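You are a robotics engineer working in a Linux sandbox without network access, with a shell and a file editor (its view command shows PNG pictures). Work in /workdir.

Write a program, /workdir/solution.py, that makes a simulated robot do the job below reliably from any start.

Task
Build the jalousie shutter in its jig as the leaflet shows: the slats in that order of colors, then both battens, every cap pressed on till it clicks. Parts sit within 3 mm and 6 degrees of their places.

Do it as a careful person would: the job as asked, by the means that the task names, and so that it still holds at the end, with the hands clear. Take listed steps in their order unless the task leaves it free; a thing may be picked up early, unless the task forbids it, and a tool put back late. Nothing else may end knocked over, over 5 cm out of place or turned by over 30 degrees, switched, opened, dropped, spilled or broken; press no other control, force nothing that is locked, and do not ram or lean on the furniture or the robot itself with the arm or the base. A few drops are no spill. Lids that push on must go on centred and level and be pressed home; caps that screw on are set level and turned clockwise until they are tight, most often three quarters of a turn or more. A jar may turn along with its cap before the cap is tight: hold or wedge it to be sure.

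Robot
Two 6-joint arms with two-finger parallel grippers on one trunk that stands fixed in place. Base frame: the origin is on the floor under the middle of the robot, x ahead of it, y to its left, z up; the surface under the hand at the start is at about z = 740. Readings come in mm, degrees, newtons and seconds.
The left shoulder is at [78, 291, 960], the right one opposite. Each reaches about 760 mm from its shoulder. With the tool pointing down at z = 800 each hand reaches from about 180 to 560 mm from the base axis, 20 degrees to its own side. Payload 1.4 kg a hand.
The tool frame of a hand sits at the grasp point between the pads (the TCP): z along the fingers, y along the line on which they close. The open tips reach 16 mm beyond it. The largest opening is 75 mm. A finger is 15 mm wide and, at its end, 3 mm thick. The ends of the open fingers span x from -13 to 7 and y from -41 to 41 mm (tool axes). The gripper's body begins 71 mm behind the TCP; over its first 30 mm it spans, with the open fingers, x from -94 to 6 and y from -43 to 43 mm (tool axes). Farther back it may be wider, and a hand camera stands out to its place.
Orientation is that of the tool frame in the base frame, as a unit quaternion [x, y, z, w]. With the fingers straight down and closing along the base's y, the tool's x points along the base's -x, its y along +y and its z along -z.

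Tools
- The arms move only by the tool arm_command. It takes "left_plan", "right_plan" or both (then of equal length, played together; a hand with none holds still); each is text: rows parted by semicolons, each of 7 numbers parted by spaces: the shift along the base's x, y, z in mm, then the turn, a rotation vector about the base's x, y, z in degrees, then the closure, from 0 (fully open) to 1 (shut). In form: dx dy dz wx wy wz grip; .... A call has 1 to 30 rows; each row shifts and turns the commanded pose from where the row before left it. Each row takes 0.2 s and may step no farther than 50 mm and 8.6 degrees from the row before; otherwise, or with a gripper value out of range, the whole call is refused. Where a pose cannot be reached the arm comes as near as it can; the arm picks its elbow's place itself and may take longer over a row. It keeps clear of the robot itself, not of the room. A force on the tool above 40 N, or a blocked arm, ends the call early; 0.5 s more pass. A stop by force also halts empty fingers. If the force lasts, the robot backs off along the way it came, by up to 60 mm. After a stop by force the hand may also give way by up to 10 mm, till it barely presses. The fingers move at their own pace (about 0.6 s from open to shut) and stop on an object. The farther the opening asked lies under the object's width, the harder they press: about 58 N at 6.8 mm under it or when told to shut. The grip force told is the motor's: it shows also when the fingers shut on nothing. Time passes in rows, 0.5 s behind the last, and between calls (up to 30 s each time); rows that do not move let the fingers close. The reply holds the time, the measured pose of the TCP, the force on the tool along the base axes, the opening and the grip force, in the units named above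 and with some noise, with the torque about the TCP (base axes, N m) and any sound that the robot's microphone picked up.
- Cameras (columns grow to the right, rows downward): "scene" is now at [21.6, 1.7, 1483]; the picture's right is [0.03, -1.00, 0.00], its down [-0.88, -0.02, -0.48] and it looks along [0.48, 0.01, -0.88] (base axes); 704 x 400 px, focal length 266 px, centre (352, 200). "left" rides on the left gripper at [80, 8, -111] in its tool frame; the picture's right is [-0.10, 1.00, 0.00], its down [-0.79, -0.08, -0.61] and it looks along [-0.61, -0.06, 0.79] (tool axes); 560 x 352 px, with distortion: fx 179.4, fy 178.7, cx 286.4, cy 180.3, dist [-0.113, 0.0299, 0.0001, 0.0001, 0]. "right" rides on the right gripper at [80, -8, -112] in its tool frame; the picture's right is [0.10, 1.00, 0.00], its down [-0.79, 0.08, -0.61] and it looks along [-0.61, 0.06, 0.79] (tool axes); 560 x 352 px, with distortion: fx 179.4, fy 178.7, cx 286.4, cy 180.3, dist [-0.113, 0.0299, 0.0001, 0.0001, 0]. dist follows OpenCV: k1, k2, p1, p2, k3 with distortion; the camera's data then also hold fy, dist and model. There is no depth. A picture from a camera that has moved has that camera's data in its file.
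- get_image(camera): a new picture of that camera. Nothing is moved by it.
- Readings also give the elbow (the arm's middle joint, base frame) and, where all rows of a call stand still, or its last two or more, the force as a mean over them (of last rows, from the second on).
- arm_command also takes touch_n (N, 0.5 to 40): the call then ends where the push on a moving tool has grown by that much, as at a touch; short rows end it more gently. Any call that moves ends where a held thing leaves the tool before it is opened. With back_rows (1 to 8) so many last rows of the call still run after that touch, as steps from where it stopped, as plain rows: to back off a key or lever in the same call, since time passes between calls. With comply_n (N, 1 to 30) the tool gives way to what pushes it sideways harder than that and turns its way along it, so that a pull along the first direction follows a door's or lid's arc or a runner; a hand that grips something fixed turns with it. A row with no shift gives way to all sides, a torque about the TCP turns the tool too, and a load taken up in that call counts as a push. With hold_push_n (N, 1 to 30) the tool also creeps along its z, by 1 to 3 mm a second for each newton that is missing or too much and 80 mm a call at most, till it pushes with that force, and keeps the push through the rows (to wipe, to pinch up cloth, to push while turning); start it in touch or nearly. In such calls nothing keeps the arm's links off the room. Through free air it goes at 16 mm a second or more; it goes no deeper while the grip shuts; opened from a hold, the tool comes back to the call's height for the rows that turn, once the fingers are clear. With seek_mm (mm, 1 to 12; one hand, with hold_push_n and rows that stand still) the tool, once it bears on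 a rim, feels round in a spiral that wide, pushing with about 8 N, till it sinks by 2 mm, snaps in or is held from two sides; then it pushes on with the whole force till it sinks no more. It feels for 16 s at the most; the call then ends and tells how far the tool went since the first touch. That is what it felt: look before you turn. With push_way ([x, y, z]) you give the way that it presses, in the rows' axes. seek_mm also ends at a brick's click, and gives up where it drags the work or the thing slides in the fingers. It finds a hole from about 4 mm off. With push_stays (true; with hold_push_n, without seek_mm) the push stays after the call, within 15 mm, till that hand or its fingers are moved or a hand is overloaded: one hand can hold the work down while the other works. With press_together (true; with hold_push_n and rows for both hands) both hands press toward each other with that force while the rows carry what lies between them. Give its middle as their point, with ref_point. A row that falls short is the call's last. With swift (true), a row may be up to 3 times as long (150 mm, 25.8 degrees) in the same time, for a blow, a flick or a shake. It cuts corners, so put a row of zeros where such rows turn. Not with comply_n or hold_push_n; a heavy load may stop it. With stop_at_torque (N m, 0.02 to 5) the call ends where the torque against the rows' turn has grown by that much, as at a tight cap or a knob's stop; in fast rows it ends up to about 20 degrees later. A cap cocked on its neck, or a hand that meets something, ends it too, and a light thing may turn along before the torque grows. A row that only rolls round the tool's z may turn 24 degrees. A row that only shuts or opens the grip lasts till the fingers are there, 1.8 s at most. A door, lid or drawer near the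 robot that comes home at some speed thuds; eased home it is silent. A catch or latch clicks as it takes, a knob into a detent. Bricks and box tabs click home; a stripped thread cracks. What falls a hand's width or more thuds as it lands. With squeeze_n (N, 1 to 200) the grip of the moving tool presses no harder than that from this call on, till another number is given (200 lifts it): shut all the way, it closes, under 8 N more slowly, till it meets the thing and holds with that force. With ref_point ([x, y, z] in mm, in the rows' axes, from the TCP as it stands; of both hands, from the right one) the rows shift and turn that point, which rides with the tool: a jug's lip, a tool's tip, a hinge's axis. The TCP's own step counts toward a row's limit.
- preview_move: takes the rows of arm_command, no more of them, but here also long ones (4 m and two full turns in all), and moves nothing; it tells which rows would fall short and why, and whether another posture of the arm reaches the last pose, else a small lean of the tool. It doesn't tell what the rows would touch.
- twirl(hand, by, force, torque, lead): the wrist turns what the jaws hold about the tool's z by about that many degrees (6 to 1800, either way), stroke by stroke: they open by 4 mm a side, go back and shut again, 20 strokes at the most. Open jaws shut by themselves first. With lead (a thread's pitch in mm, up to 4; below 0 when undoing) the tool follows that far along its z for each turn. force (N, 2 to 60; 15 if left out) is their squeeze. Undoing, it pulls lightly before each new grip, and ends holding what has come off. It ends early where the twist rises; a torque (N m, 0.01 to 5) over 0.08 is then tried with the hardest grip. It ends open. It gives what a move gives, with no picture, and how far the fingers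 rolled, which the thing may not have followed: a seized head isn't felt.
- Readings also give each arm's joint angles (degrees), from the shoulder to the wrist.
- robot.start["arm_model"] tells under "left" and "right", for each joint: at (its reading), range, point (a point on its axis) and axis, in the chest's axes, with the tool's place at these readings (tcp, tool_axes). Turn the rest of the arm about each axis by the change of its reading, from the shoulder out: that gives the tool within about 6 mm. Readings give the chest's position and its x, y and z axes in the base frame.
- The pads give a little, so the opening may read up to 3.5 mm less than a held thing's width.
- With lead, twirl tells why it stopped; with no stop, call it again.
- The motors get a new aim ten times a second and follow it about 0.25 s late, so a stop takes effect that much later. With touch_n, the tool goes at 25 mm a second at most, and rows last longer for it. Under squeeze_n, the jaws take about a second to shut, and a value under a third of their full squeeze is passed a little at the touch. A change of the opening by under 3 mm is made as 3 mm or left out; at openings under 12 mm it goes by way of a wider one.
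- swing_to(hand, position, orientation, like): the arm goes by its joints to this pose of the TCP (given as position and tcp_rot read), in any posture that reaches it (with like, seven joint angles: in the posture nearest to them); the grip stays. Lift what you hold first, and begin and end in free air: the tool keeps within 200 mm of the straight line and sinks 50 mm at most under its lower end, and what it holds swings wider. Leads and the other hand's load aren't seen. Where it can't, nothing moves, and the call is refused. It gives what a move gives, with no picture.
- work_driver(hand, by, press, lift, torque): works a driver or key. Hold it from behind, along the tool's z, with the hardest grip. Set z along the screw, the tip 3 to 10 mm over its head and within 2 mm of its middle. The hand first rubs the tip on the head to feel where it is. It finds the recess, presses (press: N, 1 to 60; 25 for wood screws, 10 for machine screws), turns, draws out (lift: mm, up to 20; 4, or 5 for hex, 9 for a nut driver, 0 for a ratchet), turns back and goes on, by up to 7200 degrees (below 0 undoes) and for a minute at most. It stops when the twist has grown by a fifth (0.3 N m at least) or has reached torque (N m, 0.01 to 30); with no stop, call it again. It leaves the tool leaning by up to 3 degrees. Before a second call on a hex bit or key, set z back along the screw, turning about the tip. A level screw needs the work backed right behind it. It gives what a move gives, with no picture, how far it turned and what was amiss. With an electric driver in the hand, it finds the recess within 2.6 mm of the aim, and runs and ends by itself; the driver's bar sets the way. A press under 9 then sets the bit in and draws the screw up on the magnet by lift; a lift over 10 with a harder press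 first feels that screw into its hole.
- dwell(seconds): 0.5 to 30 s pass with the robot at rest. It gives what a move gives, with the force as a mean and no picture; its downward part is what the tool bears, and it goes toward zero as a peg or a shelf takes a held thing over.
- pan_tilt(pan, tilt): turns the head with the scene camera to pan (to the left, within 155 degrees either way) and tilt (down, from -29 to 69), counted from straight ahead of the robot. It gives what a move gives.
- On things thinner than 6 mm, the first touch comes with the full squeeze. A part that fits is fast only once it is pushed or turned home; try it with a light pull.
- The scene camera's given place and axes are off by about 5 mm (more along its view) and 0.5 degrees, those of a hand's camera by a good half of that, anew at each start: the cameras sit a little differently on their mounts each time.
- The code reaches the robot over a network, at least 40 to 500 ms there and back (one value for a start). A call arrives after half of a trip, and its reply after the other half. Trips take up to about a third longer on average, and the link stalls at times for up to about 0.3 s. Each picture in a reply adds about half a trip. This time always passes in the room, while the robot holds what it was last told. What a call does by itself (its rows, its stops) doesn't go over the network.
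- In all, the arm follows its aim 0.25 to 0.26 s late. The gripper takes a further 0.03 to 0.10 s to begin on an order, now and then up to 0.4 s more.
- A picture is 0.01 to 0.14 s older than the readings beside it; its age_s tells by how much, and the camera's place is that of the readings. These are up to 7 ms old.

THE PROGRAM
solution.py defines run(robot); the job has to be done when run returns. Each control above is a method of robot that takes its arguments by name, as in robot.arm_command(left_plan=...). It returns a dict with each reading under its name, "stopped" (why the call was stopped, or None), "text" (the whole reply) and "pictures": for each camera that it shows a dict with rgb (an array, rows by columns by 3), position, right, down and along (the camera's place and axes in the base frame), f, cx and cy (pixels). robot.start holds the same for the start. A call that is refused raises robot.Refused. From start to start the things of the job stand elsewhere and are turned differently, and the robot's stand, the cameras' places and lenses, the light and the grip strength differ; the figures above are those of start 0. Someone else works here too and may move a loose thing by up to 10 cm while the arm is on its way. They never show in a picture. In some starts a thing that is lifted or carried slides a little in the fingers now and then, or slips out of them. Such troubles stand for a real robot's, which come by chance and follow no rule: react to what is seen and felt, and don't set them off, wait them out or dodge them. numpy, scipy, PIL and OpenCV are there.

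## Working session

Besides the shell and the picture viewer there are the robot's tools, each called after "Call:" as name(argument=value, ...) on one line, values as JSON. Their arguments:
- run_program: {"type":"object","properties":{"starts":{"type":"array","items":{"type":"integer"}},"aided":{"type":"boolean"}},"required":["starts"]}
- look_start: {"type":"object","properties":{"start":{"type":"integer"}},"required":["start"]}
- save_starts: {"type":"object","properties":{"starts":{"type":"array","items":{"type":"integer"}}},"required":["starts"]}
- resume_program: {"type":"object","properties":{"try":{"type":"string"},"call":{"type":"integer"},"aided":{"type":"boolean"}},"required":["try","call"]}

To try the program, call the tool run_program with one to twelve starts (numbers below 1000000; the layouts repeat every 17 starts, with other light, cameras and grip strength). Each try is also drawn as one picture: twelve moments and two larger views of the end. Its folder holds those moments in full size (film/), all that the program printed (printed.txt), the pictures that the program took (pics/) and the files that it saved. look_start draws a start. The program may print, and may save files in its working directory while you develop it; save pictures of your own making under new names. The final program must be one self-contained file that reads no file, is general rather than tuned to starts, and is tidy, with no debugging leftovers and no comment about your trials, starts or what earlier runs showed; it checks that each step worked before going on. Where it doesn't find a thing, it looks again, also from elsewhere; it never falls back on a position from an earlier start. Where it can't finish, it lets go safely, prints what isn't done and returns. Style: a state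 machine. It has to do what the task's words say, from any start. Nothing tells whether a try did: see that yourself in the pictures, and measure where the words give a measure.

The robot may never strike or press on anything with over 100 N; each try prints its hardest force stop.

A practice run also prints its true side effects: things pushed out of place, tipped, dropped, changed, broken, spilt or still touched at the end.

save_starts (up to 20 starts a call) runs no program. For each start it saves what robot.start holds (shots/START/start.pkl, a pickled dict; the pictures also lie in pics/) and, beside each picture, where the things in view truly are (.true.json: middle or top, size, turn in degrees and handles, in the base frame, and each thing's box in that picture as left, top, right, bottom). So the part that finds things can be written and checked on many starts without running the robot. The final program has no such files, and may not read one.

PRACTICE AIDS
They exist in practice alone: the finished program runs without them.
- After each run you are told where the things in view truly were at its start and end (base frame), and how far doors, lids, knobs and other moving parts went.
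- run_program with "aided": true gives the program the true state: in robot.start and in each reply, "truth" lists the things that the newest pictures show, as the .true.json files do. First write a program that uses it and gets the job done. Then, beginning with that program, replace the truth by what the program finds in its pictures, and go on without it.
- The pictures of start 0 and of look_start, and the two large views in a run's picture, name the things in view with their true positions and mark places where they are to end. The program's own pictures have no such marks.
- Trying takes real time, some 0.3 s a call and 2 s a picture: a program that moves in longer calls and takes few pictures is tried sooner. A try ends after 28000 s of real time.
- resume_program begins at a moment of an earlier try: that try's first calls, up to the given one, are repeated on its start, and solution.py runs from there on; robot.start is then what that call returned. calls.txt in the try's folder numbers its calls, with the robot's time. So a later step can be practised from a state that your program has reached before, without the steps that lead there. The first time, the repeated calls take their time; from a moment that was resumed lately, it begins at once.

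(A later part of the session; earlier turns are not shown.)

```bash
cd /workdir; cat src/e_plan.py
```

```text
# ---------------------------------------------------------------- grips and berths

PAD, TIP = np.array([2.0, 0.0, 12.0]), np.array([[-3.0, 0.0, 16.0], [6.0, 0.0, 16.0]])
UPRIGHT = np.array([0.0, 0.0, -1.0])
GAPE, LET_GO = 14.0, 7.0


class Grips:
    """Poses of the tool in a part's axes, the widths that they close on, and how awkward they are."""

    def __init__(self, poses, widths, costs):
        self.poses = np.reshape(poses, (-1, 4, 4))
        self.widths, self.costs = (np.broadcast_to(values, len(self.poses)) for values in (widths, costs))

    def __getitem__(self, which):
        return Grips(self.poses[which], self.widths[which], self.costs[which])

    def __add__(self, other):
        return Grips(np.r_[self.poses, other.poses], np.r_[self.widths, other.widths], np.r_[self.costs, other.costs])

    def __len__(self):
        return len(self.poses)

    def plus(self, costs):
        """Those grips that are still possible with these further costs."""
        return Grips(self.poses, self.widths, self.costs + costs)[np.isfinite(costs)]

    def shortlist(self, count, chance):
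        return self[np.argsort(self.costs + chance.exponential(0.6, len(self)))[:count]]

    def under(self, symmetries):
        count = len(symmetries)
        return Grips(symmetries @ self.poses[:, None], self.widths.repeat(count), self.costs.repeat(count))


def pinch(offset, lean, floor):
    """Grips from above that close along y at x = offset, lean toward x, and reach down to z = floor."""
    leaning = turn(Y, -lean) @ DOWN
    lowest = carry(leaning, TIP - PAD)[..., Z].min(-1)
    return shift(offset, 0.0, floor - lowest) @ leaning @ shift(*-PAD)


def slat_grips():
    """By the faces, or by the long edges when it lies flat."""
    offset, lean = grid(np.arange(-48, 49, 12), np.arange(-20, 56, 5)).T
    costs = (offset / 45) ** 2 + ((lean - 20) / 40) ** 2
    return (Grips(pinch(offset, lean, SLAT_HALF[Z] - 15), 2 * SLAT_HALF[Y], costs)
            + Grips(turn(X, -90.0) @ pinch(offset, lean, 1 - SLAT_HALF[Y]), 2 * SLAT_HALF[Z], costs + 1)[::3])


def batten_grips():
    """Across the width; rolled so that the pads bear on two opposite edges; or by the faces at a corner."""
    offset, lean, roll = grid(np.arange(-140, 141, 20), np.arange(-24, 65, 8), (0, -15, 15, -21, 21)).T
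    cos, sin = np.cos(np.radians(roll)), np.abs(np.sin(np.radians(roll)))
    bite = np.where(roll == 0, BATTEN_HALF[Z] - 1, np.abs(BATTEN_HALF[Y] * sin - BATTEN_HALF[Z] * cos) + 5)
    costs = (offset / 80) ** 2 + ((lean - 15) / 45) ** 2 + (roll / 11) ** 2
    across = Grips(turn(X, roll) @ pinch(offset, lean, -bite), 2 * (BATTEN_HALF[Y] * cos + BATTEN_HALF[Z] * sin), costs)
    heading, flip = grid(np.arange(10, 91, 8), (0, 180)).T
    corner = shift(BATTEN_HALF[X] - 13, 13 - BATTEN_HALF[Y]) @ turn(Z, heading) @ turn(X, -90.0) @ turn(Z, flip)
    return across + Grips(corner @ shift(*-PAD), 2 * BATTEN_HALF[Z], 3.0)


def cap_grips():
    """Low down on its wall; for a long reach also a little higher."""
    lean, far = np.r_[-50:45:5, 45:58:1.25], np.r_[50:61:1.25]
    return (Grips(pinch(0.0, lean, 3.5 - CAP_HEIGHT / 2), 2 * CAP_RADIUS, ((lean - 15) / 30) ** 2)
            + Grips(pinch(0.0, far, 6.0 - CAP_HEIGHT / 2), 2 * CAP_RADIUS, ((far - 15) / 30) ** 2 + 2.5))


def postures():
    """Poses of the hand at every heading and lean, with the edge of its fingertips at the origin."""
    heading, lean = grid(np.arange(0, 360, 15), np.arange(-45, 61, 7.5)).T
    return Grips(turn(Z, heading) @ turn(Y, -lean) @ DOWN @ shift(*-TIP[(lean >= 0) * 1].T), 0.0, (lean / 30) ** 2)


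HALF_TURNS = np.array([np.eye(4)] + [turn(axis, 180.0) for axis in (Z, X, Y)])
GRIPS = {Slat: slat_grips(), Batten: batten_grips(), Cap: cap_grips()}
ALL_ROUND = Grips(turn(Y, np.arange(0.0, 360.0, 7.5)) @ shift(*-PAD), 2 * CAP_RADIUS, 0.0)
POSTURES = postures()
PART_SKIN = {kind: kind.SOLID.skin(14) for kind in GRIPS}
SYMMETRIES = {Slat: HALF_TURNS, Batten: HALF_TURNS, Cap: turn(Z, np.arange(0.0, 360.0, 5.0))}


class Berth:
    """Where a part belongs. It goes in along its z and meets the frame `entry` mm before it is home.

    `stops` lists how far from home its going in is checked, and `releases` how far from home it may be let go.
    `targets` are the poses that will do; a cap may come tilted, since it rights itself.
    """

    def __init__(self, name, kind, colour, home, entry=0.0, stops=(), releases=(0,), tilts=(0, -7, 7)):
        self.name, self.kind, self.colour, self.home, self.way = name, kind, colour, home, -home[:3, Z]
        self.entry, self.stops, self.releases = entry, stops, releases
        self.targets, self.costs = home @ HALF_TURNS, np.zeros(len(HALF_TURNS))
        if kind is Cap:
            heading, tilt = grid(np.arange(0, 360, 6 if entry else 12), tilts).T
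            raised = 0.0 if entry else CAP_RADIUS * np.abs(np.sin(np.radians(tilt)))
            self.targets = home @ shift(z=raised - CAP_HEIGHT / 2) @ turn(Z, heading) @ turn(Y, tilt) @ shift(*-MOUTH[0])
            self.costs = np.abs(tilt) / 3.5

    def short_of(self, pose, length):
        return shift(*-length * self.way) @ pose

    def offsets(self, pose, wanted):
        """By how much the corners of a part's leading end are off where they should be."""
        depths = carry(wanted, self.kind.SOLID.corners) @ self.way
        leading = MOUTH if self.kind is Cap else self.kind.SOLID.corners[depths > depths.max() - 1]
        return carry(pose, leading) - carry(wanted, leading)

    def aside(self, pose, wanted):
        return norm(np.cross(self.offsets(pose, wanted), self.way)).max()

    def behind(self, pose, wanted):
        return -(self.offsets(pose, wanted) @ self.way).min()


def berths(frame, order):
    """The leaflet's steps: the slats from the right, the far and the near batten, and the caps."""
    result = [Berth(f'slat {number + 1}', Slat, colour, frame.pose @ shift(0.0, y + 14.8, 25.9) @ turn(X, GROOVE_SLANT),
                    52.0, (43, 36), (4, 8, 12, 17, 23)) for number, (y, colour) in enumerate(zip(GROOVES, order))]
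    result += [Berth(f'the {name} batten', Batten, 'green', frame.pose @ shift(x, 0.0, FRAME_TOP + BATTEN_HALF[Z])
                     @ turn(Z, 90.0), PIN_TOP - FRAME_TOP, (8,), (2, 5, 8, 10, 12))
               for name, x in (('far', PINS[0, X]), ('near', PINS[-1, X]))]
    height = FRAME_TOP + 2 * BATTEN_HALF[Z]
    return result + [Berth(f'cap {number + 1}', Cap, 'brass', frame.pose @ shift(x, y, height + CAP_HEIGHT / 2),
                           PIN_TOP - height) for number, (x, y) in enumerate(PINS)]


# ---------------------------------------------------------------- planning

PARKED = np.array([-45.0, 2.0, 98.0, 65.0, 90.0, 0.0])
STAND_OFF = 40.0
SWAP_COST, RELAY_COST, LAST_RESORT = 2.0, 3.0, 40.0
WITHDRAWAL, RUN_UP, RAKED_TO = 28.0, 16.0, (660.0, 675.0, 690.0)


def strain(spare, least, weight=18.0):
    """The cost of working with this much to spare; a little less than the least is a last resort."""
    return np.select([spare > least, spare > least - 1.5], [weight / (np.maximum(spare, 0) + 2), LAST_RESORT], np.inf)


def off_trunk(points):
    """How far a cloud of points keeps from the trunk and the shoulders."""
    return np.maximum(points[..., X] - 160.0, np.abs(points[..., Y]) - 400.0).min(-1)


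class Planner:
    """Chooses grips, hand-overs, viewpoints and routes that the arms can reach and that touch nothing.

    With some `whim` it strays from its best choice, so that a step that failed is tried in another way.
    """

    def __init__(self, arms, bench, chance, whim=0.0):
        self.arms, self.bench, self.chance, self.whim, self.spots = arms, bench, chance, whim, {}

    def other(self, arm):
        return self.arms[arm is self.arms[0]]

    def uniform(self, low, high, count):
        return self.chance.uniform(low, high, (count,) + np.shape(low))

    def room(self, arm, tools, openings, things):
        """How much room the hand has to spare at each pose. The fingertips may go right down to the table."""
        points, margins = arm.skin(tools, openings)
        height = points[..., Z] - TABLE
        height = np.where((margins == 0) & (height > 0.3), np.inf, height - 0.3)
        return np.minimum(off_trunk(points) - 15, (np.minimum(distance(points, things, 40.0), height) - margins).min(-1))

    def whole_room(self, arm, angles, opening, things, laden=True):
        """The same for the whole arm with what it carries."""
        frames = arm.calibration.frames(angles)
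        points, margins = arm.skin(frames[:, 6], opening)
        if laden and arm.part:
            load = carry(frames[:, 6] @ inverse(arm.grip), PART_SKIN[type(arm.part)])
            points, margins = np.concatenate([points, load], 1), np.r_[margins, np.zeros(load.shape[1])]
        trunk = off_trunk(points)
        points = np.concatenate([points] + [carry(frames[:, joint], LINK_SKIN[joint][:, :3]) for joint in LINKS], 1)
        margins = np.concatenate([margins] + [LINK_SKIN[joint][:, 3] for joint in LINKS])
        return np.minimum(trunk, (np.minimum(distance(points, things), points[..., Z] - TABLE) - margins).min(-1))

    def obstacles(self, arm):
        other = self.other(arm)
        return self.bench.things() + other.body() + ([other.part] if other.part else [])

    def rate(self, arm, tools, openings, way, stretch, things):
        """The cost of working at each of these poses of the tool, coming along a way and drawing back."""
        stations = shift(*np.outer(-way, (0, 0.4 * stretch, stretch)))[:, None] @ tools.reshape(-1, 4, 4)
        stations = np.concatenate([stations, stations[:1] @ shift(z=-WITHDRAWAL)])
        costs = strain(arm.calibration.solve(stations)[1].min(0), 2.5)
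        costs += self.chance.exponential(self.whim, len(costs))
        openings = np.broadcast_to(openings, tools.shape[:-2]).ravel()
        for which in np.array_split(np.flatnonzero(np.isfinite(costs)), np.isfinite(costs).sum() // 300 + 1):
            costs[which] += strain(self.room(arm, stations[:, which], openings[which], things).min(0), 0.0, 4.0)
        return costs.reshape(tools.shape[:-2])

    def grips(self, arm, kind):
        """The grips in which the palm and the camera stay off the part."""
        grips, palm = GRIPS[kind], PALM_SKIN[arm.side]
        return grips[(kind.SOLID.distance(carry(grips.poses, palm[:, :3])) - palm[:, 3]).min(-1) > 4]

    def picking(self, arm, part, grips, things=None):
        """The cost of picking a part up, for each grip and symmetry."""
        tools = part.pose @ SYMMETRIES[type(part)] @ grips.poses[:, None]
        return self.rate(arm, tools, grips.widths[:, None] + GAPE, UPRIGHT, STAND_OFF, things or self.bench.things(part))

    def placing(self, arm, berth, grips):
        """The cost of putting a part in its berth, for each grip, target and point of release."""
        tools = berth.targets @ grips.poses[:, None]
        return np.stack([self.rate(arm, berth.short_of(tools, release), grips.widths[:, None] + LET_GO, berth.way,
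                                   berth.entry + 25 - release, self.bench.things()) + berth.costs + 0.07 * release
                         for release in berth.releases], -1)

    def meetings(self, kind):
        """Poses in free air in which a part might change hands."""
        poses = shift(*self.uniform((320, -120, 900), (480, 120, 1020), 3000).T)
        poses[:, :3, :3] = Rotation.from_quat(self.chance.normal(size=(3000, 4))).as_matrix()
        return self.in_free_air(kind, poses)

    def in_free_air(self, kind, poses):
        return poses[carry(poses, kind.SOLID.corners)[..., Z].min(-1) > TABLE + 125]

    def swapping(self, giver, gives, takes, meetings):
        """Yields, for each grip of the giver, the cost of handing over to each of the taker's at each meeting."""
        taker = self.other(giver)
        giving, taking = (strain(arm.calibration.solve(meetings @ grips.poses[:, None])[1], 10)
                          for arm, grips in ((giver, gives), (taker, takes)))
        points, margins = taker.skin(takes.poses, takes.widths + GAPE)
        for pose, width, cost in zip(gives.poses, gives.widths, giving):
            room = (distance(points, giver.hand(pose, width + GAPE)) - margins).min(-1)
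            yield np.where(room > 10, SWAP_COST + 15 / np.maximum(room, 1) + takes.costs, np.inf)[:, None] + cost + taking

    def takes(self, taker, berth, swaps):
        """The best grips for the hand that takes a part over, with what the rest of the way costs."""
        grips = self.grips(taker, berth.kind)
        grips = grips.shortlist(120, self.chance) if swaps else grips
        return self.onward(taker, berth, grips, swaps).shortlist(24, self.chance).under(SYMMETRIES[berth.kind])

    def free_spots(self, tilts=(0, -7, 7)):
        """Places on the table, before the frame, where a cap can be put down."""
        spots = self.bench.frame.pose @ shift(*grid((-265, -195), np.arange(-180, 181, 90), (CAP_HEIGHT / 2,)).T)
        return [Berth('the table', Cap, 'brass', spot, tilts=tilts)
                for spot in spots[distance(spots[:, :3, 3], self.bench.things()) > 45]]

    def relays(self, berth):
        """Free spots from which a cap can go straight to its berth, and what that costs."""
        if berth not in self.spots:
            grips = [self.onward(arm, berth, self.grips(arm, Cap), 0).shortlist(8, self.chance) for arm in self.arms]
            costs = {spot: min((self.picking(arm, Cap(spot.home), some).min(1) + some.costs).min(initial=np.inf)
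                               for arm, some in zip(self.arms, grips)) for spot in self.free_spots()}
            self.spots[berth] = [(spot, costs[spot] + RELAY_COST) for spot in sorted(costs, key=costs.get)
                                 if np.isfinite(costs[spot])]
        return self.spots[berth]

    def onward(self, arm, berth, grips, swaps):
        """Adds to these grips the cost of bringing a part to its berth, changing grips at most so often."""
        if not len(grips):
            return grips
        direct = grips.plus(self.placing(arm, berth, grips).min((1, 2)))
        if not swaps:
            return direct
        few = grips.shortlist(5 if berth.kind is Cap else 30, self.chance)
        if berth.kind is Cap:
            costs = [self.placing(arm, spot, few).min((1, 2)) + cost for spot, cost in self.relays(berth)[:8]]
            return direct + few.plus(np.min(costs + [np.full(len(few), np.inf)], 0))
        takes = self.takes(self.other(arm), berth, swaps - 1)
        costs = [each.min(initial=np.inf) for each in self.swapping(arm, few, takes, self.meetings(berth.kind))]
        return direct + few.plus(np.array(costs))

    def first_grip(self, parts, berth):
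        """The part to pick up for a berth, the arm and the grip; None if it cannot be done."""
        picks, options = [], []
        for part, arm in itertools.product(parts, self.arms):
            grips = self.grips(arm, berth.kind)
            picks.append((part, arm, grips.plus(self.picking(arm, part, grips).min(1))))
        for swaps, good_enough in enumerate((5.5, LAST_RESORT, np.inf)):
            for part, arm, grips in picks:
                grips = self.onward(arm, berth, grips, swaps)
                if len(grips):
                    options.append((grips.costs.min(), part, arm, grips[grips.costs.argmin()]))
            options.sort(key=lambda option: option[0])
            if options and options[0][0] < good_enough:
                return options[0][1:]
        return None

    def errand(self, caps, limit=np.inf):
        """A free spot, and the cap, the arm and the grip to bring one of these there; None if that costs too much.

        A cap that has fallen over is put down as nearly upright as the hand can turn it.
        """
        options = []
        for cap, arm in itertools.product(caps, self.arms):
            grips = self.grips(arm, Cap) if cap.stands() else ALL_ROUND
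            grips = grips.plus(self.picking(arm, cap, grips).min(1) - grips.costs)
            spots = self.free_spots() if cap.stands() else self.free_spots((0, -15, 15, -30, 30, -90, 90))
            for spot in spots if len(grips) and grips.costs.min() < limit else []:
                costs = grips.costs + self.placing(arm, spot, grips).min((1, 2))
                options.append((costs.min(), spot, cap, arm, grips[costs.argmin()]))
        best = min(options, key=lambda option: option[0], default=(np.inf,))
        return best[1:] if np.isfinite(best[0]) else None

    def fetching(self, cap):
        """The cost of picking a cap up when the frame has its battens and caps on."""
        things = self.bench.fixtures() + [Thing([box((-98, 98), (-152, 152), (0, 56)), box((-91, 91), (-118, 118), (0, 70))],
                                                self.bench.frame.pose)]
        return min(self.picking(arm, cap, self.grips(arm, Cap)[::-2], things).min() for arm in self.arms)

    def raking(self, arm, cap, batten, grips, least_room):
        """Ways to draw a cap nearer with a batten's side: the cost, the grip, the batten's last pose and the stroke."""
        toward, things = cap.place() - shoulder(arm.side), self.bench.things(batten, cap)
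        turned, afterward = grips.under(HALF_TURNS), {}
        for side, angle, dip, reach in grid((1, -1), np.arange(16, 57, 4), (3, 7, 12, 18, 24), RAKED_TO):
            touching = (shift(*cap.place()) @ turn(Z, side * angle + np.degrees(np.arctan2(toward[Y], toward[X])))
                        @ shift(26 - 0.55 * dip, -side * (BATTEN_HALF[Y] + CAP_RADIUS), BATTEN_HALF[Z] - CAP_HEIGHT / 2 - 1)
                        @ turn(Y, dip) @ shift(-BATTEN_HALF[X]))
            way, length = side * touching[:3, Y], max(norm(toward[:2]) - reach, 20) / np.sin(np.radians(angle))
            poses = shift(*np.outer(way, np.linspace(-RUN_UP, length, 8))) @ touching
            room = min(distance(carry(poses, PART_SKIN[Batten]), things).min(),
                       distance(cap.place() + np.outer(np.linspace(0, length, 5), way), things).min() - 20)
            if room < least_room:
                continue
            costs = self.rate(arm, poses[[0, -1], None] @ turned.poses, turned.widths, UPRIGHT, STAND_OFF, things).max(0)
            costs += turned.costs
            best = costs.argmin()
            if np.isfinite(costs[best]) and (side, angle, reach) not in afterward:
                afterward[side, angle, reach] = self.fetching(Cap(shift(*length * way) @ cap.pose))
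            if np.isfinite(costs[best]) and afterward[side, angle, reach] < LAST_RESORT:
                yield (costs[best] + 20 / room + dip / 8 + length / 100 + 3 * afterward[side, angle, reach],
                       grips[best // len(HALF_TURNS)], poses[-1] @ HALF_TURNS[best % len(HALF_TURNS)],
                       (RUN_UP + length) * way)

    def rake_grip(self, battens, caps):
        """The batten, the arm and the grip with which these caps are best drawn nearer; None if none will do."""
        options = []
        for batten, arm in itertools.product(battens, self.arms):
            grips = self.grips(arm, Batten)
            grips = grips.plus(self.picking(arm, batten, grips).min(1))
            options += [(cost, batten, arm, grip) for cap in caps if len(grips)
                        for cost, grip, _, _ in self.raking(arm, cap, batten, grips, 7)]
        return min(options, key=lambda option: option[0])[1:] if options else None

    def poking(self, part, point, way, stretch):
        """The arm and the pose of its shut hand that best push on a point of a part."""
        tools, things = shift(*point) @ POSTURES.poses, self.bench.things()
        costs = np.array([self.rate(arm, shift(*-2 * way) @ tools, 0.0, way, stretch, things) for arm in self.arms])
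        palms = np.array([distance(arm.skin(tools, 0.0)[0][:, -len(PALM_SKIN[1]):], [part]).min(1) for arm in self.arms])
        costs = np.where(palms > 5, costs + POSTURES.costs + 2 * norm(tools[:, :3, Z] - way), np.inf)
        if not np.isfinite(costs.min()):
            raise Trouble('no hand gets at the part to push it')
        which, pose = np.unravel_index(costs.argmin(), costs.shape)
        return self.arms[which], tools[pose]

    def resting(self, arm):
        """A pose of the tool at which what it holds lies low over a free place of the table; a cap stands upright."""
        places = shift(*grid((330, 420), np.arange(-400, 401, 100), (0,)).T)
        tools = (places[:, None] @ POSTURES.poses).reshape(-1, 4, 4)
        skin = carry(inverse(arm.grip), PART_SKIN[type(arm.part)])
        tools = shift(z=TABLE - np.minimum(carry(tools, skin)[..., Z].min(-1), -1.0)) @ tools
        points, things = carry(tools, skin), self.bench.things()
        costs = self.rate(arm, tools, arm.width + LET_GO, UPRIGHT, STAND_OFF, things) + points[..., Z].mean(-1) / 3
        costs += 15 * norm((tools @ inverse(arm.grip))[:, :3, Z] + UPRIGHT) * isinstance(arm.part, Cap)
        costs[distance(points, things).min(-1) < (35 if isinstance(arm.part, Cap) else 15)] = np.inf
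        if not np.isfinite(costs.min()):
            raise Trouble('there is no place to put the part down')
        return tools[costs.argmin()]

    def hand_over(self, giver, berth, swaps):
        """The cost, the taker's grip and the part's pose for the best hand-over; None if there is none."""
        takes, meetings, best = self.takes(self.other(giver), berth, swaps - 1), self.meetings(berth.kind), None
        for _ in range(3):
            costs = next(self.swapping(giver, Grips(giver.grip, giver.width, 0.0), takes, meetings))
            costs += 0.004 * norm(giver.calibration.solve(meetings @ giver.grip)[0] - giver.aim)
            ranked = list(zip(*np.unravel_index(np.argsort(costs, None)[:min(np.isfinite(costs).sum(), 60)], costs.shape)))
            best = next(((costs[take, meeting], takes[take], meetings[meeting]) for take, meeting in ranked
                         if self.can_meet(giver, takes[take], meetings[meeting], 9)), best)
            if ranked:
                near = meetings[[meeting for _, meeting in ranked[:12]]].repeat(100, 0)
                meetings = self.in_free_air(berth.kind, moved(near, self.chance.normal(0, (25,) * 3 + (10,) * 3, (len(near), 6))))
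        return best

    def can_meet(self, giver, take, pose, spare):
        """Tells whether each hand can come and go while the other holds the part at this pose."""
        taker, backs = self.other(giver), shift(z=-np.linspace(0, STAND_OFF + 15, 4))
        (giving, slack), (taking, more) = (arm.calibration.solve(pose @ grip @ backs)
                                           for arm, grip in ((giver, giver.grip), (taker, take.poses[0])))
        things, gape = self.bench.things(), max(take.widths[0], giver.width) + GAPE
        return (min(slack.min(), more.min()) > spare
                and self.whole_room(giver, giving, gape, things + taker.body(taking[0], gape), False).min() > spare
                and self.whole_room(taker, taking, gape, things + giver.body(giving[0], gape)).min() > spare)

    def viewpoints(self, arm, spot, distances, room, things, count):
        """Angles at which the arm has room and its camera sees a spot beyond the fingertips."""
        toward = spot - shoulder(arm.side)
        heading, tilt, lean, aside, ahead, far = self.uniform((-110, -40, 0, -35, 3, distances[0]),
                                                              (110, 40, 80, 35, 26, distances[1]), 8000).T
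        seen = shift(*arm.calibration.mount[:3, 3]) @ turn(X, aside) @ turn(Y, -ahead) @ shift(z=far)
        tools = (shift(*spot) @ turn(Z, heading + np.degrees(np.arctan2(toward[Y], toward[X]))) @ turn(X, tilt)
                 @ turn(Y, -lean) @ DOWN @ shift(*-seen[:, :3, 3].T))
        angles, slack = arm.calibration.solve(tools)
        angles, found = angles[slack > 8], np.zeros((0, 6))
        for some in np.array_split(angles, len(angles) // 300 + 1):
            if len(found) < count:
                found = np.vstack([found, some[self.whole_room(arm, some, FULL_OPENING, things) > room]])
        return found[:count]

    def insight(self, arm, angles, opening, part, others):
        """What a picture from these angles would tell about a part's pose relative to the frame."""
        body, things = arm.body(angles, opening), self.bench.things(part) + [part]
        view = View(arm.lens, body[2].pose @ arm.calibration.mount, body[:3] + others)
        marks = np.vstack([Edges(view, mark, things).slopes(view) for mark in self.bench.landmarks()])
        edges = Edges(view, part, things)
        both = np.c_[edges.slopes(part), edges.slopes(view), np.ones(len(edges.points))] / edges.tolerances[:, None]
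        information = both.T @ both
        information[6:, 6:] += block_diag(marks.T @ marks + inverse(spread(view, (2, 2, 2, 0.3, 0.3, 0.3))), FRINGE ** -2)
        return information[:6, :6] - information[:6, 6:] @ np.linalg.solve(information[6:, 6:], information[6:, :6])

    def lookouts(self, arm, part, in_view, in_the_way, known=0.0):
        """Angles from which an arm's camera adds most to what is known of a part's pose, the best first."""
        things = self.bench.things() + [part] + in_the_way
        candidates = self.viewpoints(arm, part.place(), (150, 400), 20, things, 60)
        if self.whole_room(arm, arm.aim[None], FULL_OPENING, things)[0] > 20:
            candidates = np.vstack([candidates, arm.aim])
        known = known + inverse(spread(part, (2,) * 6))
        sizes = np.r_[1, 1, 1, [np.radians(0.7 * part.SOLID.extent[X])] * 3] ** 2
        costs = [np.sqrt(np.diag(inverse(known + self.insight(arm, angles, FULL_OPENING, part, in_view))) @ sizes)
                 * (1 + 0.0006 * norm(angles - arm.aim)) for angles in candidates]
        return np.vstack([candidates[np.argsort(costs)], PARKED])

    def watching(self, worker, poses):
        """Lookouts for the idle arm while the other takes its part through these poses; the first one counts."""
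        stations, part = worker.calibration.solve(poses @ worker.grip)[0], copy.copy(worker.part)
        part.pose, bodies = poses[0], [worker.body(angles) for angles in stations]
        known = self.insight(worker, stations[0], worker.width, part, [])
        return self.lookouts(self.other(worker), part, bodies[0], sum(bodies, [worker.part]), known)

    def route(self, arm, goal, wanted):
        """Waypoints by which the arm gets to these angles without touching anything; None if there are none."""
        things, opening = self.obstacles(arm), max(arm.opening, arm.width)
        ends = np.array([arm.aim, goal])
        lifts = shift(*self.uniform((-90, -60, 30), (10, 60, 170), 20).T)
        lifted = arm.calibration.solve(lifts[:, None] @ arm.calibration.frames(ends)[:, 6])[0].reshape(-1, 6)
        between = ends[0] + self.uniform((0,), (1,), 50) * (goal - ends[0]) + self.chance.normal(0, 22, (50, 6))
        nodes = np.vstack([ends, PARKED, lifted, between])
        angles, slack = arm.calibration.solve(arm.calibration.frames(nodes)[:, 6])
        rooms = self.whole_room(arm, nodes, opening, things)
        usable = (np.arange(len(nodes)) < 2) | ((slack > 5) & (rooms > wanted + 5) & (norm(angles - nodes) < 1))
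        if rooms[1] < 0:
            return None
        nodes, rooms = nodes[usable], rooms[usable]
        lengths = norm((nodes[:, None] - nodes) * (1, 1, 0.8, 0.5, 0.4, 0.3)) + 3
        proven = np.zeros(lengths.shape, bool)
        for _ in range(150):
            total, before = dijkstra(lengths, indices=1, return_predecessors=True)
            if not np.isfinite(total[0]):
                return None
            path = [0]
            while path[-1] != 1:
                path.append(before[path[-1]])
            for a, b in zip(path, path[1:]):
                if not proven[a, b]:
                    room = self.whole_room(arm, np.array(arm.steps(nodes[a], nodes[b], 12)), opening, things).min()
                    if room < min(wanted, min(rooms[a], rooms[b]) - 1, max(0.7 * min(rooms[a], rooms[b]), 0)):
                        lengths[a, b] = lengths[b, a] = np.inf
                        break
                    proven[a, b] = proven[b, a] = True
            else:
                return nodes[path[1:]]
        return None
```

```bash
cd /workdir; sed -n 1,340p src/f_job.py
```

```text
# ---------------------------------------------------------------- looking, travelling and gripping

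HEAD_TURNS = ((0.0, 52.0), (-25.0, 60.0), (25.0, 60.0))
PRESSES = (10.0, 17.0, 24.0, 30.0, 36.0)
HARD_TO_GET = 3.5


class Crew:
    """The head and the two arms at work on the bench."""

    def __init__(self, robot):
        self.link, self.chance = Link(robot), np.random.default_rng(1)
        self.arms = [Arm(self.link, 'left'), Arm(self.link, 'right')]
        self.bench, self.planner, self.oriented = None, None, {}

    def other(self, arm):
        return self.arms[arm is self.arms[0]]

    def things(self):
        return self.bench.things() + [arm.part for arm in self.arms if arm.part]

    def overview(self, pan, tilt):
        if norm(np.array(self.link.readings['head pan, tilt']) - (pan, tilt)) > 1:
            self.link.call('pan_tilt', pan=pan, tilt=tilt)
        picture = self.link.picture('scene')
        robot = [thing for arm in self.arms for thing in arm.body() + [arm.part] if thing]
        return View(Lens(picture), camera_pose(picture), robot, picture['rgb'])

    def take_stock(self):
        """Finds the loose parts anew with the head's camera."""
        view = self.overview(*HEAD_TURNS[0])
        self.bench.steady(view)
        self.bench.loose = []
        self.bench.take_stock(view)

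    def view(self, arm, rgb):
        pose = arm.calibration.camera(arm.joints, arm.sense)
        return View(arm.lens, pose, arm.body()[:3] + self.other(arm).body(), rgb)

    def orient(self, arm, rgb):
        """Corrects an arm's calibration by what its camera shows of the frame; tells whether it could."""
        view, things = self.view(arm, rgb), self.things()
        pairs, doubt = [(view, mark) for mark in self.bench.landmarks()], arm.calibration.doubt(arm.joints, arm.sense)
        if sum(len(Edges(view, thing, things).points) for _, thing in pairs) < 25:
            return False
        lost = blur(view, pairs, things, doubt) > 5
        if lost:
            turn_to_frame(view, self.bench.frame, things, 8)
            doubt = doubt / 4
        fit = best_fit(view, pairs, things, doubt, 0.8, 30 if lost else 4)
        if fit.count < 20 or fit.share < (0.72 if lost else 0.45):
            return False
        arm.learn(fit)
        return True

    def look(self, arm):
        rgb = arm.snap()
        if arm.order is not self.oriented.get(arm) and self.orient(arm, rgb):
            self.oriented[arm] = arm.order
        return self.view(arm, rgb)

    def go(self, arm, goals, wanted=15):
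        """Takes an arm to the first of these angles that it can get to."""
        for goal in goals:
            route = self.planner.route(arm, goal, wanted)
            if route is not None:
                return arm.sweep_through(route)
        raise Trouble(f'the {arm.name} arm finds no free way')

    def go_to(self, arm, pose):
        angles, slack = arm.calibration.solve(pose)
        if slack < 0:
            raise Trouble(f'the {arm.name} arm cannot reach its pose')
        self.go(arm, [angles])

    def park(self, arm):
        if norm(arm.aim - PARKED) > 25:
            self.go(arm, [PARKED, *PARKED + 20 * unit(self.chance.normal(size=(12, 6)))])
        arm.opening = arm.opening if arm.part else FULL_OPENING

    def park_both(self):
        with contextlib.suppress(Trouble):
            self.park(self.arms[0])
        for arm in reversed(self.arms):
            self.park(arm)

    def calibrate(self, arm):
        """Looks at the frame from several sides, to find how the camera sits and how the joints err."""
        arm.calibration = Calibration(arm.side)
        arm.restart()
        middle, shots = self.bench.frame.place() + (0, 0, 30), []
        spots = self.planner.viewpoints(arm, middle, (220, 400), 47, self.planner.obstacles(arm), 150)
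        while len(spots) and len(shots) < 7:
            seen = np.array([shot[0] for shot in shots] or [spots.mean(0)])
            novelty = norm((spots[:, None] - seen) * (2, 1.5, 1, 1, 1, 0.6)).min(1)
            index = novelty.argmax() if shots else novelty.argmin()
            route, spots = self.planner.route(arm, spots[index], 40), np.delete(spots, index, 0)
            if route is not None:
                arm.sweep_through(route)
                rgb = arm.snap()
                shots.append((arm.joints, arm.sense, rgb))
        self.go(arm, [PARKED], 40)
        parked = arm.snap(), arm.joints, arm.sense
        arm.calibration.find_mount(arm.lens, [shot[2] for shot in shots] + [parked[0]])
        for _ in range(2):
            missed = []
            for arm.joints, arm.sense, rgb in shots:
                arm.calibration.travel(np.full(6, 90.0))
                if not self.orient(arm, rgb):
                    missed.append((arm.joints, arm.sense, rgb))
            shots = missed
        arm.calibration.travel(np.full(6, 90.0))
        arm.joints, arm.sense = parked[1:]
        arm.aim = arm.turning_point = arm.angles()
        if len(shots) > 2:
            raise Trouble(f'the {arm.name} camera does not find the frame')

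    def locate(self, part, views, covariances, enough=0.8):
        """Fits a part to these views within ever wider bounds; tells whether they show it, and leaves it if not."""
        start, best = part.pose, None
        for rank, covariance in enumerate(covariances):
            if best is None or best.merit < enough:
                part.pose = start
                fit = best_fit(part, [(view, part) for view in views], self.things(), covariance, 0.8, 8 + 10 * rank)
                best = fit if best is None or (fit.merit > best.merit + 0.04 and fit.surprise < 3.5) else best
        seen = best.count >= 8 and best.share >= 0.55
        part.pose = best.pose if seen else start
        return seen

    def look_around(self, part, arms):
        """Views of a resting part, each by one of these arms and from another side."""
        views, known = [], 0.0
        for arm in arms:
            self.park(self.other(arm))
            self.go(arm, self.planner.lookouts(arm, part, [], self.other(arm).body(), known))
            views.append(self.look(arm))
            known = known + self.planner.insight(arm, arm.aim, FULL_OPENING, part, [])
        return views

    def in_sight(self, part, view):
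        return len(Edges(view, part, self.things()).points) >= 12

    def spot(self, part, view, *sizes):
        """Finds a resting part again, by about these sizes from where it was; its holder moves with it."""
        start = part.pose
        if not self.locate(part, [view], [spread(part, (size, size, 1, 0.3, 0.3, 0.4 * size)) for size in sizes], 0.6):
            return False
        if isinstance(part, Slat) and part.stands():
            for thing in self.bench.holders + self.bench.loose:
                if isinstance(thing, Holder) or (isinstance(thing, Slat) and thing.stands() and thing is not part):
                    thing.pose = part.pose @ inverse(start) @ thing.pose
        return True

    def close_on(self, arm, part, grip, way):
        """Brings a hand that stands off along a way onto a part, and shuts it."""
        arm.settle(part.pose @ grip.poses[0], way)
        width = arm.set_jaws(0.0)
        if not -4.5 < width - grip.widths[0] < 2.5:
            arm.set_jaws(grip.widths[0] + GAPE)
            raise Trouble(f'the grip missed the part and shut to {width:.0f} mm')
        arm.part, arm.grip, arm.width = part, grip.poses[0], grip.widths[0]

    @staticmethod
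    def let_go(arm, length=WITHDRAWAL):
        """Opens a hand a little and draws it straight back."""
        arm.part, arm.haven = None, None
        arm.set_jaws(arm.width + LET_GO)
        arm.width = 0.0
        arm.line(arm.tool() @ shift(z=-length), 6)

    @staticmethod
    def draw_back(arm):
        """Takes a hand back to where its close work began, with its part if it still holds one."""
        if not arm.holds():
            arm.part, arm.width = None, 0.0
            if arm.opening == 0:
                arm.set_jaws(arm.reading('grip_width') + LET_GO)
        haven, arm.haven = arm.haven, None
        if haven is not None and gap(arm.tool(), haven)[0] > 5:
            arm.line(haven, 5)

    def bear_down(self, arm, way, forces):
        """Pushes harder step by step until something clicks; sliding off or an overload ends it, too."""
        start = arm.tool()
        with contextlib.suppress(Trouble):
            for force in forces:
                if not self.link.clicked and norm(np.cross(difference(start, arm.tool())[:3], way)) < force / 3:
                    arm.follow([arm.aim], push=force * way)
            arm.follow([arm.aim])

    def put_down(self, arm, tool):
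        """Lowers a hand to a pose at which what it holds rests on the table, and lets go."""
        self.go_to(arm, shift(z=25.0) @ tool)
        arm.settle(shift(z=8.0) @ tool, UPRIGHT, 2.0)
        arm.line(shift(z=-2.0) @ tool, 2)
        self.bench.loose.append(arm.part)
        self.let_go(arm)

    def measure(self, arm, cameras, size):
        """Finds with these arms' cameras how a part, which may have slid by about `size`, sits in the fingers."""
        views, part, pad = [self.look(each) for each in cameras], arm.part, arm.tool() @ shift(*PAD)
        bounds = ((size, 1.2, 1.5 * size), (6, 3, 9), (12, 6, 18))
        if isinstance(part, Cap):
            bounds = ((size, 1.2, 0.6 * size), (2.5, 2, 6))
            for view in views:
                self.sight_on(view, min(self.bench.pins, key=lambda pin: norm(pin.place() - part.place())))
        covariances = [spread(part, (slide, 0.8, slide, roll, swivel, roll), pad) for slide, roll, swivel in bounds]
        if arm not in cameras:
            covariances = [each + spread(part, (size,) * 3 + (0.5,) * 3) for each in covariances]
        if not self.locate(part, views, covariances, 0.55 if isinstance(part, Cap) else 0.8):
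            raise Trouble('the part is not seen in the hand')
        arm.grip = inverse(part.pose) @ arm.tool()

    def sight_on(self, view, pin):
        """Turns a view a little, so that it shows a pin just where it is."""
        start = view.pose
        fit = best_fit(view, [(view, pin)], self.things(), spread(view, (0.01,) * 3 + (0.45, 0.45, 0.01)), 0.8, 10)
        if fit.count < 5 or fit.share < 0.55:
            view.pose = start

    def refine(self, arm, watcher, size):
        """Makes a small correction to a held part's pose, if a hand's camera shows the part well enough."""
        if self.locate(arm.part, [self.look(watcher)], [spread(arm.part, (size,) * 3 + (0.3 * size,) * 3)]):
            arm.grip = inverse(arm.part.pose) @ arm.tool()

    def outlooks(self):
        """Yields views of the bench from elsewhere: with the head turned, then from the hands."""
        for pan, tilt in HEAD_TURNS[1:]:
            view = self.overview(pan, tilt)
            self.bench.steady(view)
            yield view
        for arm in self.arms:
            for x, y in grid((700, 550, 350), (100, 400)):
                spot = np.array([x, -arm.side * y, TABLE])
                angles = self.planner.viewpoints(arm, spot, (250, 380), 30, self.planner.obstacles(arm), 40)
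                eyes = (arm.calibration.frames(angles)[:, 6] @ arm.calibration.mount)[:, :3, 3]
                self.go(arm, np.vstack([angles[np.argsort(norm((eyes - spot)[:, :2]))], PARKED]))
                yield self.look(arm)
            self.park(arm)


# ---------------------------------------------------------------- the job

class Job:
    """The state machine: each state is a method that returns the next state.

    find_bench > calibrate > read_leaflet, and then for each berth:
    survey > choose > (examine) > pick > carry > present > align > insert or press > check.
    carry may lead through rake, hand_over or set_down, and check through inspect and push_home.
    A step that fails leads to recover, and too many failures at one berth to give_up.
    """
    SETBACKS, ROUNDS = 15, 25

    def __init__(self, robot):
        self.crew = Crew(robot)
        self.calibrated, self.votes, self.todo, self.stranded = [], 0.0, None, []
        self.part = self.arm = self.grip = self.berth = self.target = self.aimed = None
        self.stroke = self.swap = None
        self.setbacks = self.rounds = self.tries = self.entries = self.rakes = 0
        self.state = self.find_bench

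    def run(self):
        while self.state:
            self.step()

    def step(self):
        try:
            self.state = self.state()
        except (Trouble, ValueError, cv2.error) as trouble:
            self.state = self.setback(trouble, self.recover)

    def setback(self, what, remedy):
        print(f'{self.state.__name__}: {what}')
        self.setbacks += 1
        return remedy if self.setbacks <= self.SETBACKS else self.give_up

    def replan(self):
        crew = self.crew
        crew.planner = Planner(crew.arms, crew.bench, crew.chance, 0.15 * self.setbacks)

    def find_bench(self):
        crew = self.crew
        for arm in crew.arms:
            arm.sweep_through([PARKED])
        view = crew.overview(*HEAD_TURNS[self.setbacks % len(HEAD_TURNS)])
        crew.bench = Bench(view)
        crew.bench.take_stock(view)
        self.votes = crew.bench.read_order(view)
        self.replan()
        return self.calibrate

    def calibrate(self):
        for arm in self.crew.arms:
            if arm not in self.calibrated:
                self.crew.calibrate(arm)
                self.calibrated.append(arm)
        return self.read_leaflet

    def read_leaflet(self):
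        crew, bench, leaflet = self.crew, self.crew.bench, self.crew.bench.leaflet
        panel = carry(leaflet.pose, np.array([[0.0, -155.0, 65.0]]))[0]
        arm = crew.arms[(int(panel[Y] < 0) + self.setbacks) % 2]
        angles = crew.planner.viewpoints(arm, panel, (230, 380), 30, crew.planner.obstacles(arm), 60)
        eyes = (arm.calibration.frames(angles)[:, 6] @ arm.calibration.mount)[:, :3, 3]
        crew.go(arm, angles[np.argsort(norm(eyes - (panel - 230 * leaflet.pose[:3, X])))])
        view = crew.look(arm)
        best_fit(leaflet, [(view, leaflet)], crew.things(), spread(leaflet, (3, 3, 2, 0.3, 0.5, 0.7)), 0.7, 8)
        self.votes = self.votes + 2 * bench.read_order(view)
        order = [SLAT_COLOURS[index] for index in self.votes.argmax(1)]
        if sorted(order) != sorted(SLAT_COLOURS * 2):
            raise Trouble('the order of the colours is not clear')
        print('the leaflet shows, from the right:', ', '.join(order))
        self.todo, self.setbacks = berths(bench.frame, order), 0
        return self.survey

    def survey(self):
        crew = self.crew
        crew.park_both()
        self.rounds += 1
        if not self.todo or self.rounds > self.ROUNDS:
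            return self.give_up if self.todo else self.finish
        self.berth, self.target = self.todo[0], None
        crew.take_stock()
        return self.search if self.lacking() else self.choose

    def lacking(self):
        """The colour of a part that is wanted now and not in sight; all caps are looked for before the battens go on."""
        if not self.stock(self.berth.colour):
            return self.berth.colour
        return 'brass' if self.berth.kind is Batten and len(self.stock('brass')) < len(PINS) and self.setbacks < 3 else None

    def stock(self, colour):
        """The loose parts of a colour: as many as are still needed, and less clear ones after setbacks."""
        needed = sum(berth.colour == colour for berth in self.todo) + self.setbacks // 2
        return [part for part in self.crew.bench.loose if part.colour == colour][:needed]

    def search(self):
        """Looks from elsewhere for another part that might do."""
```

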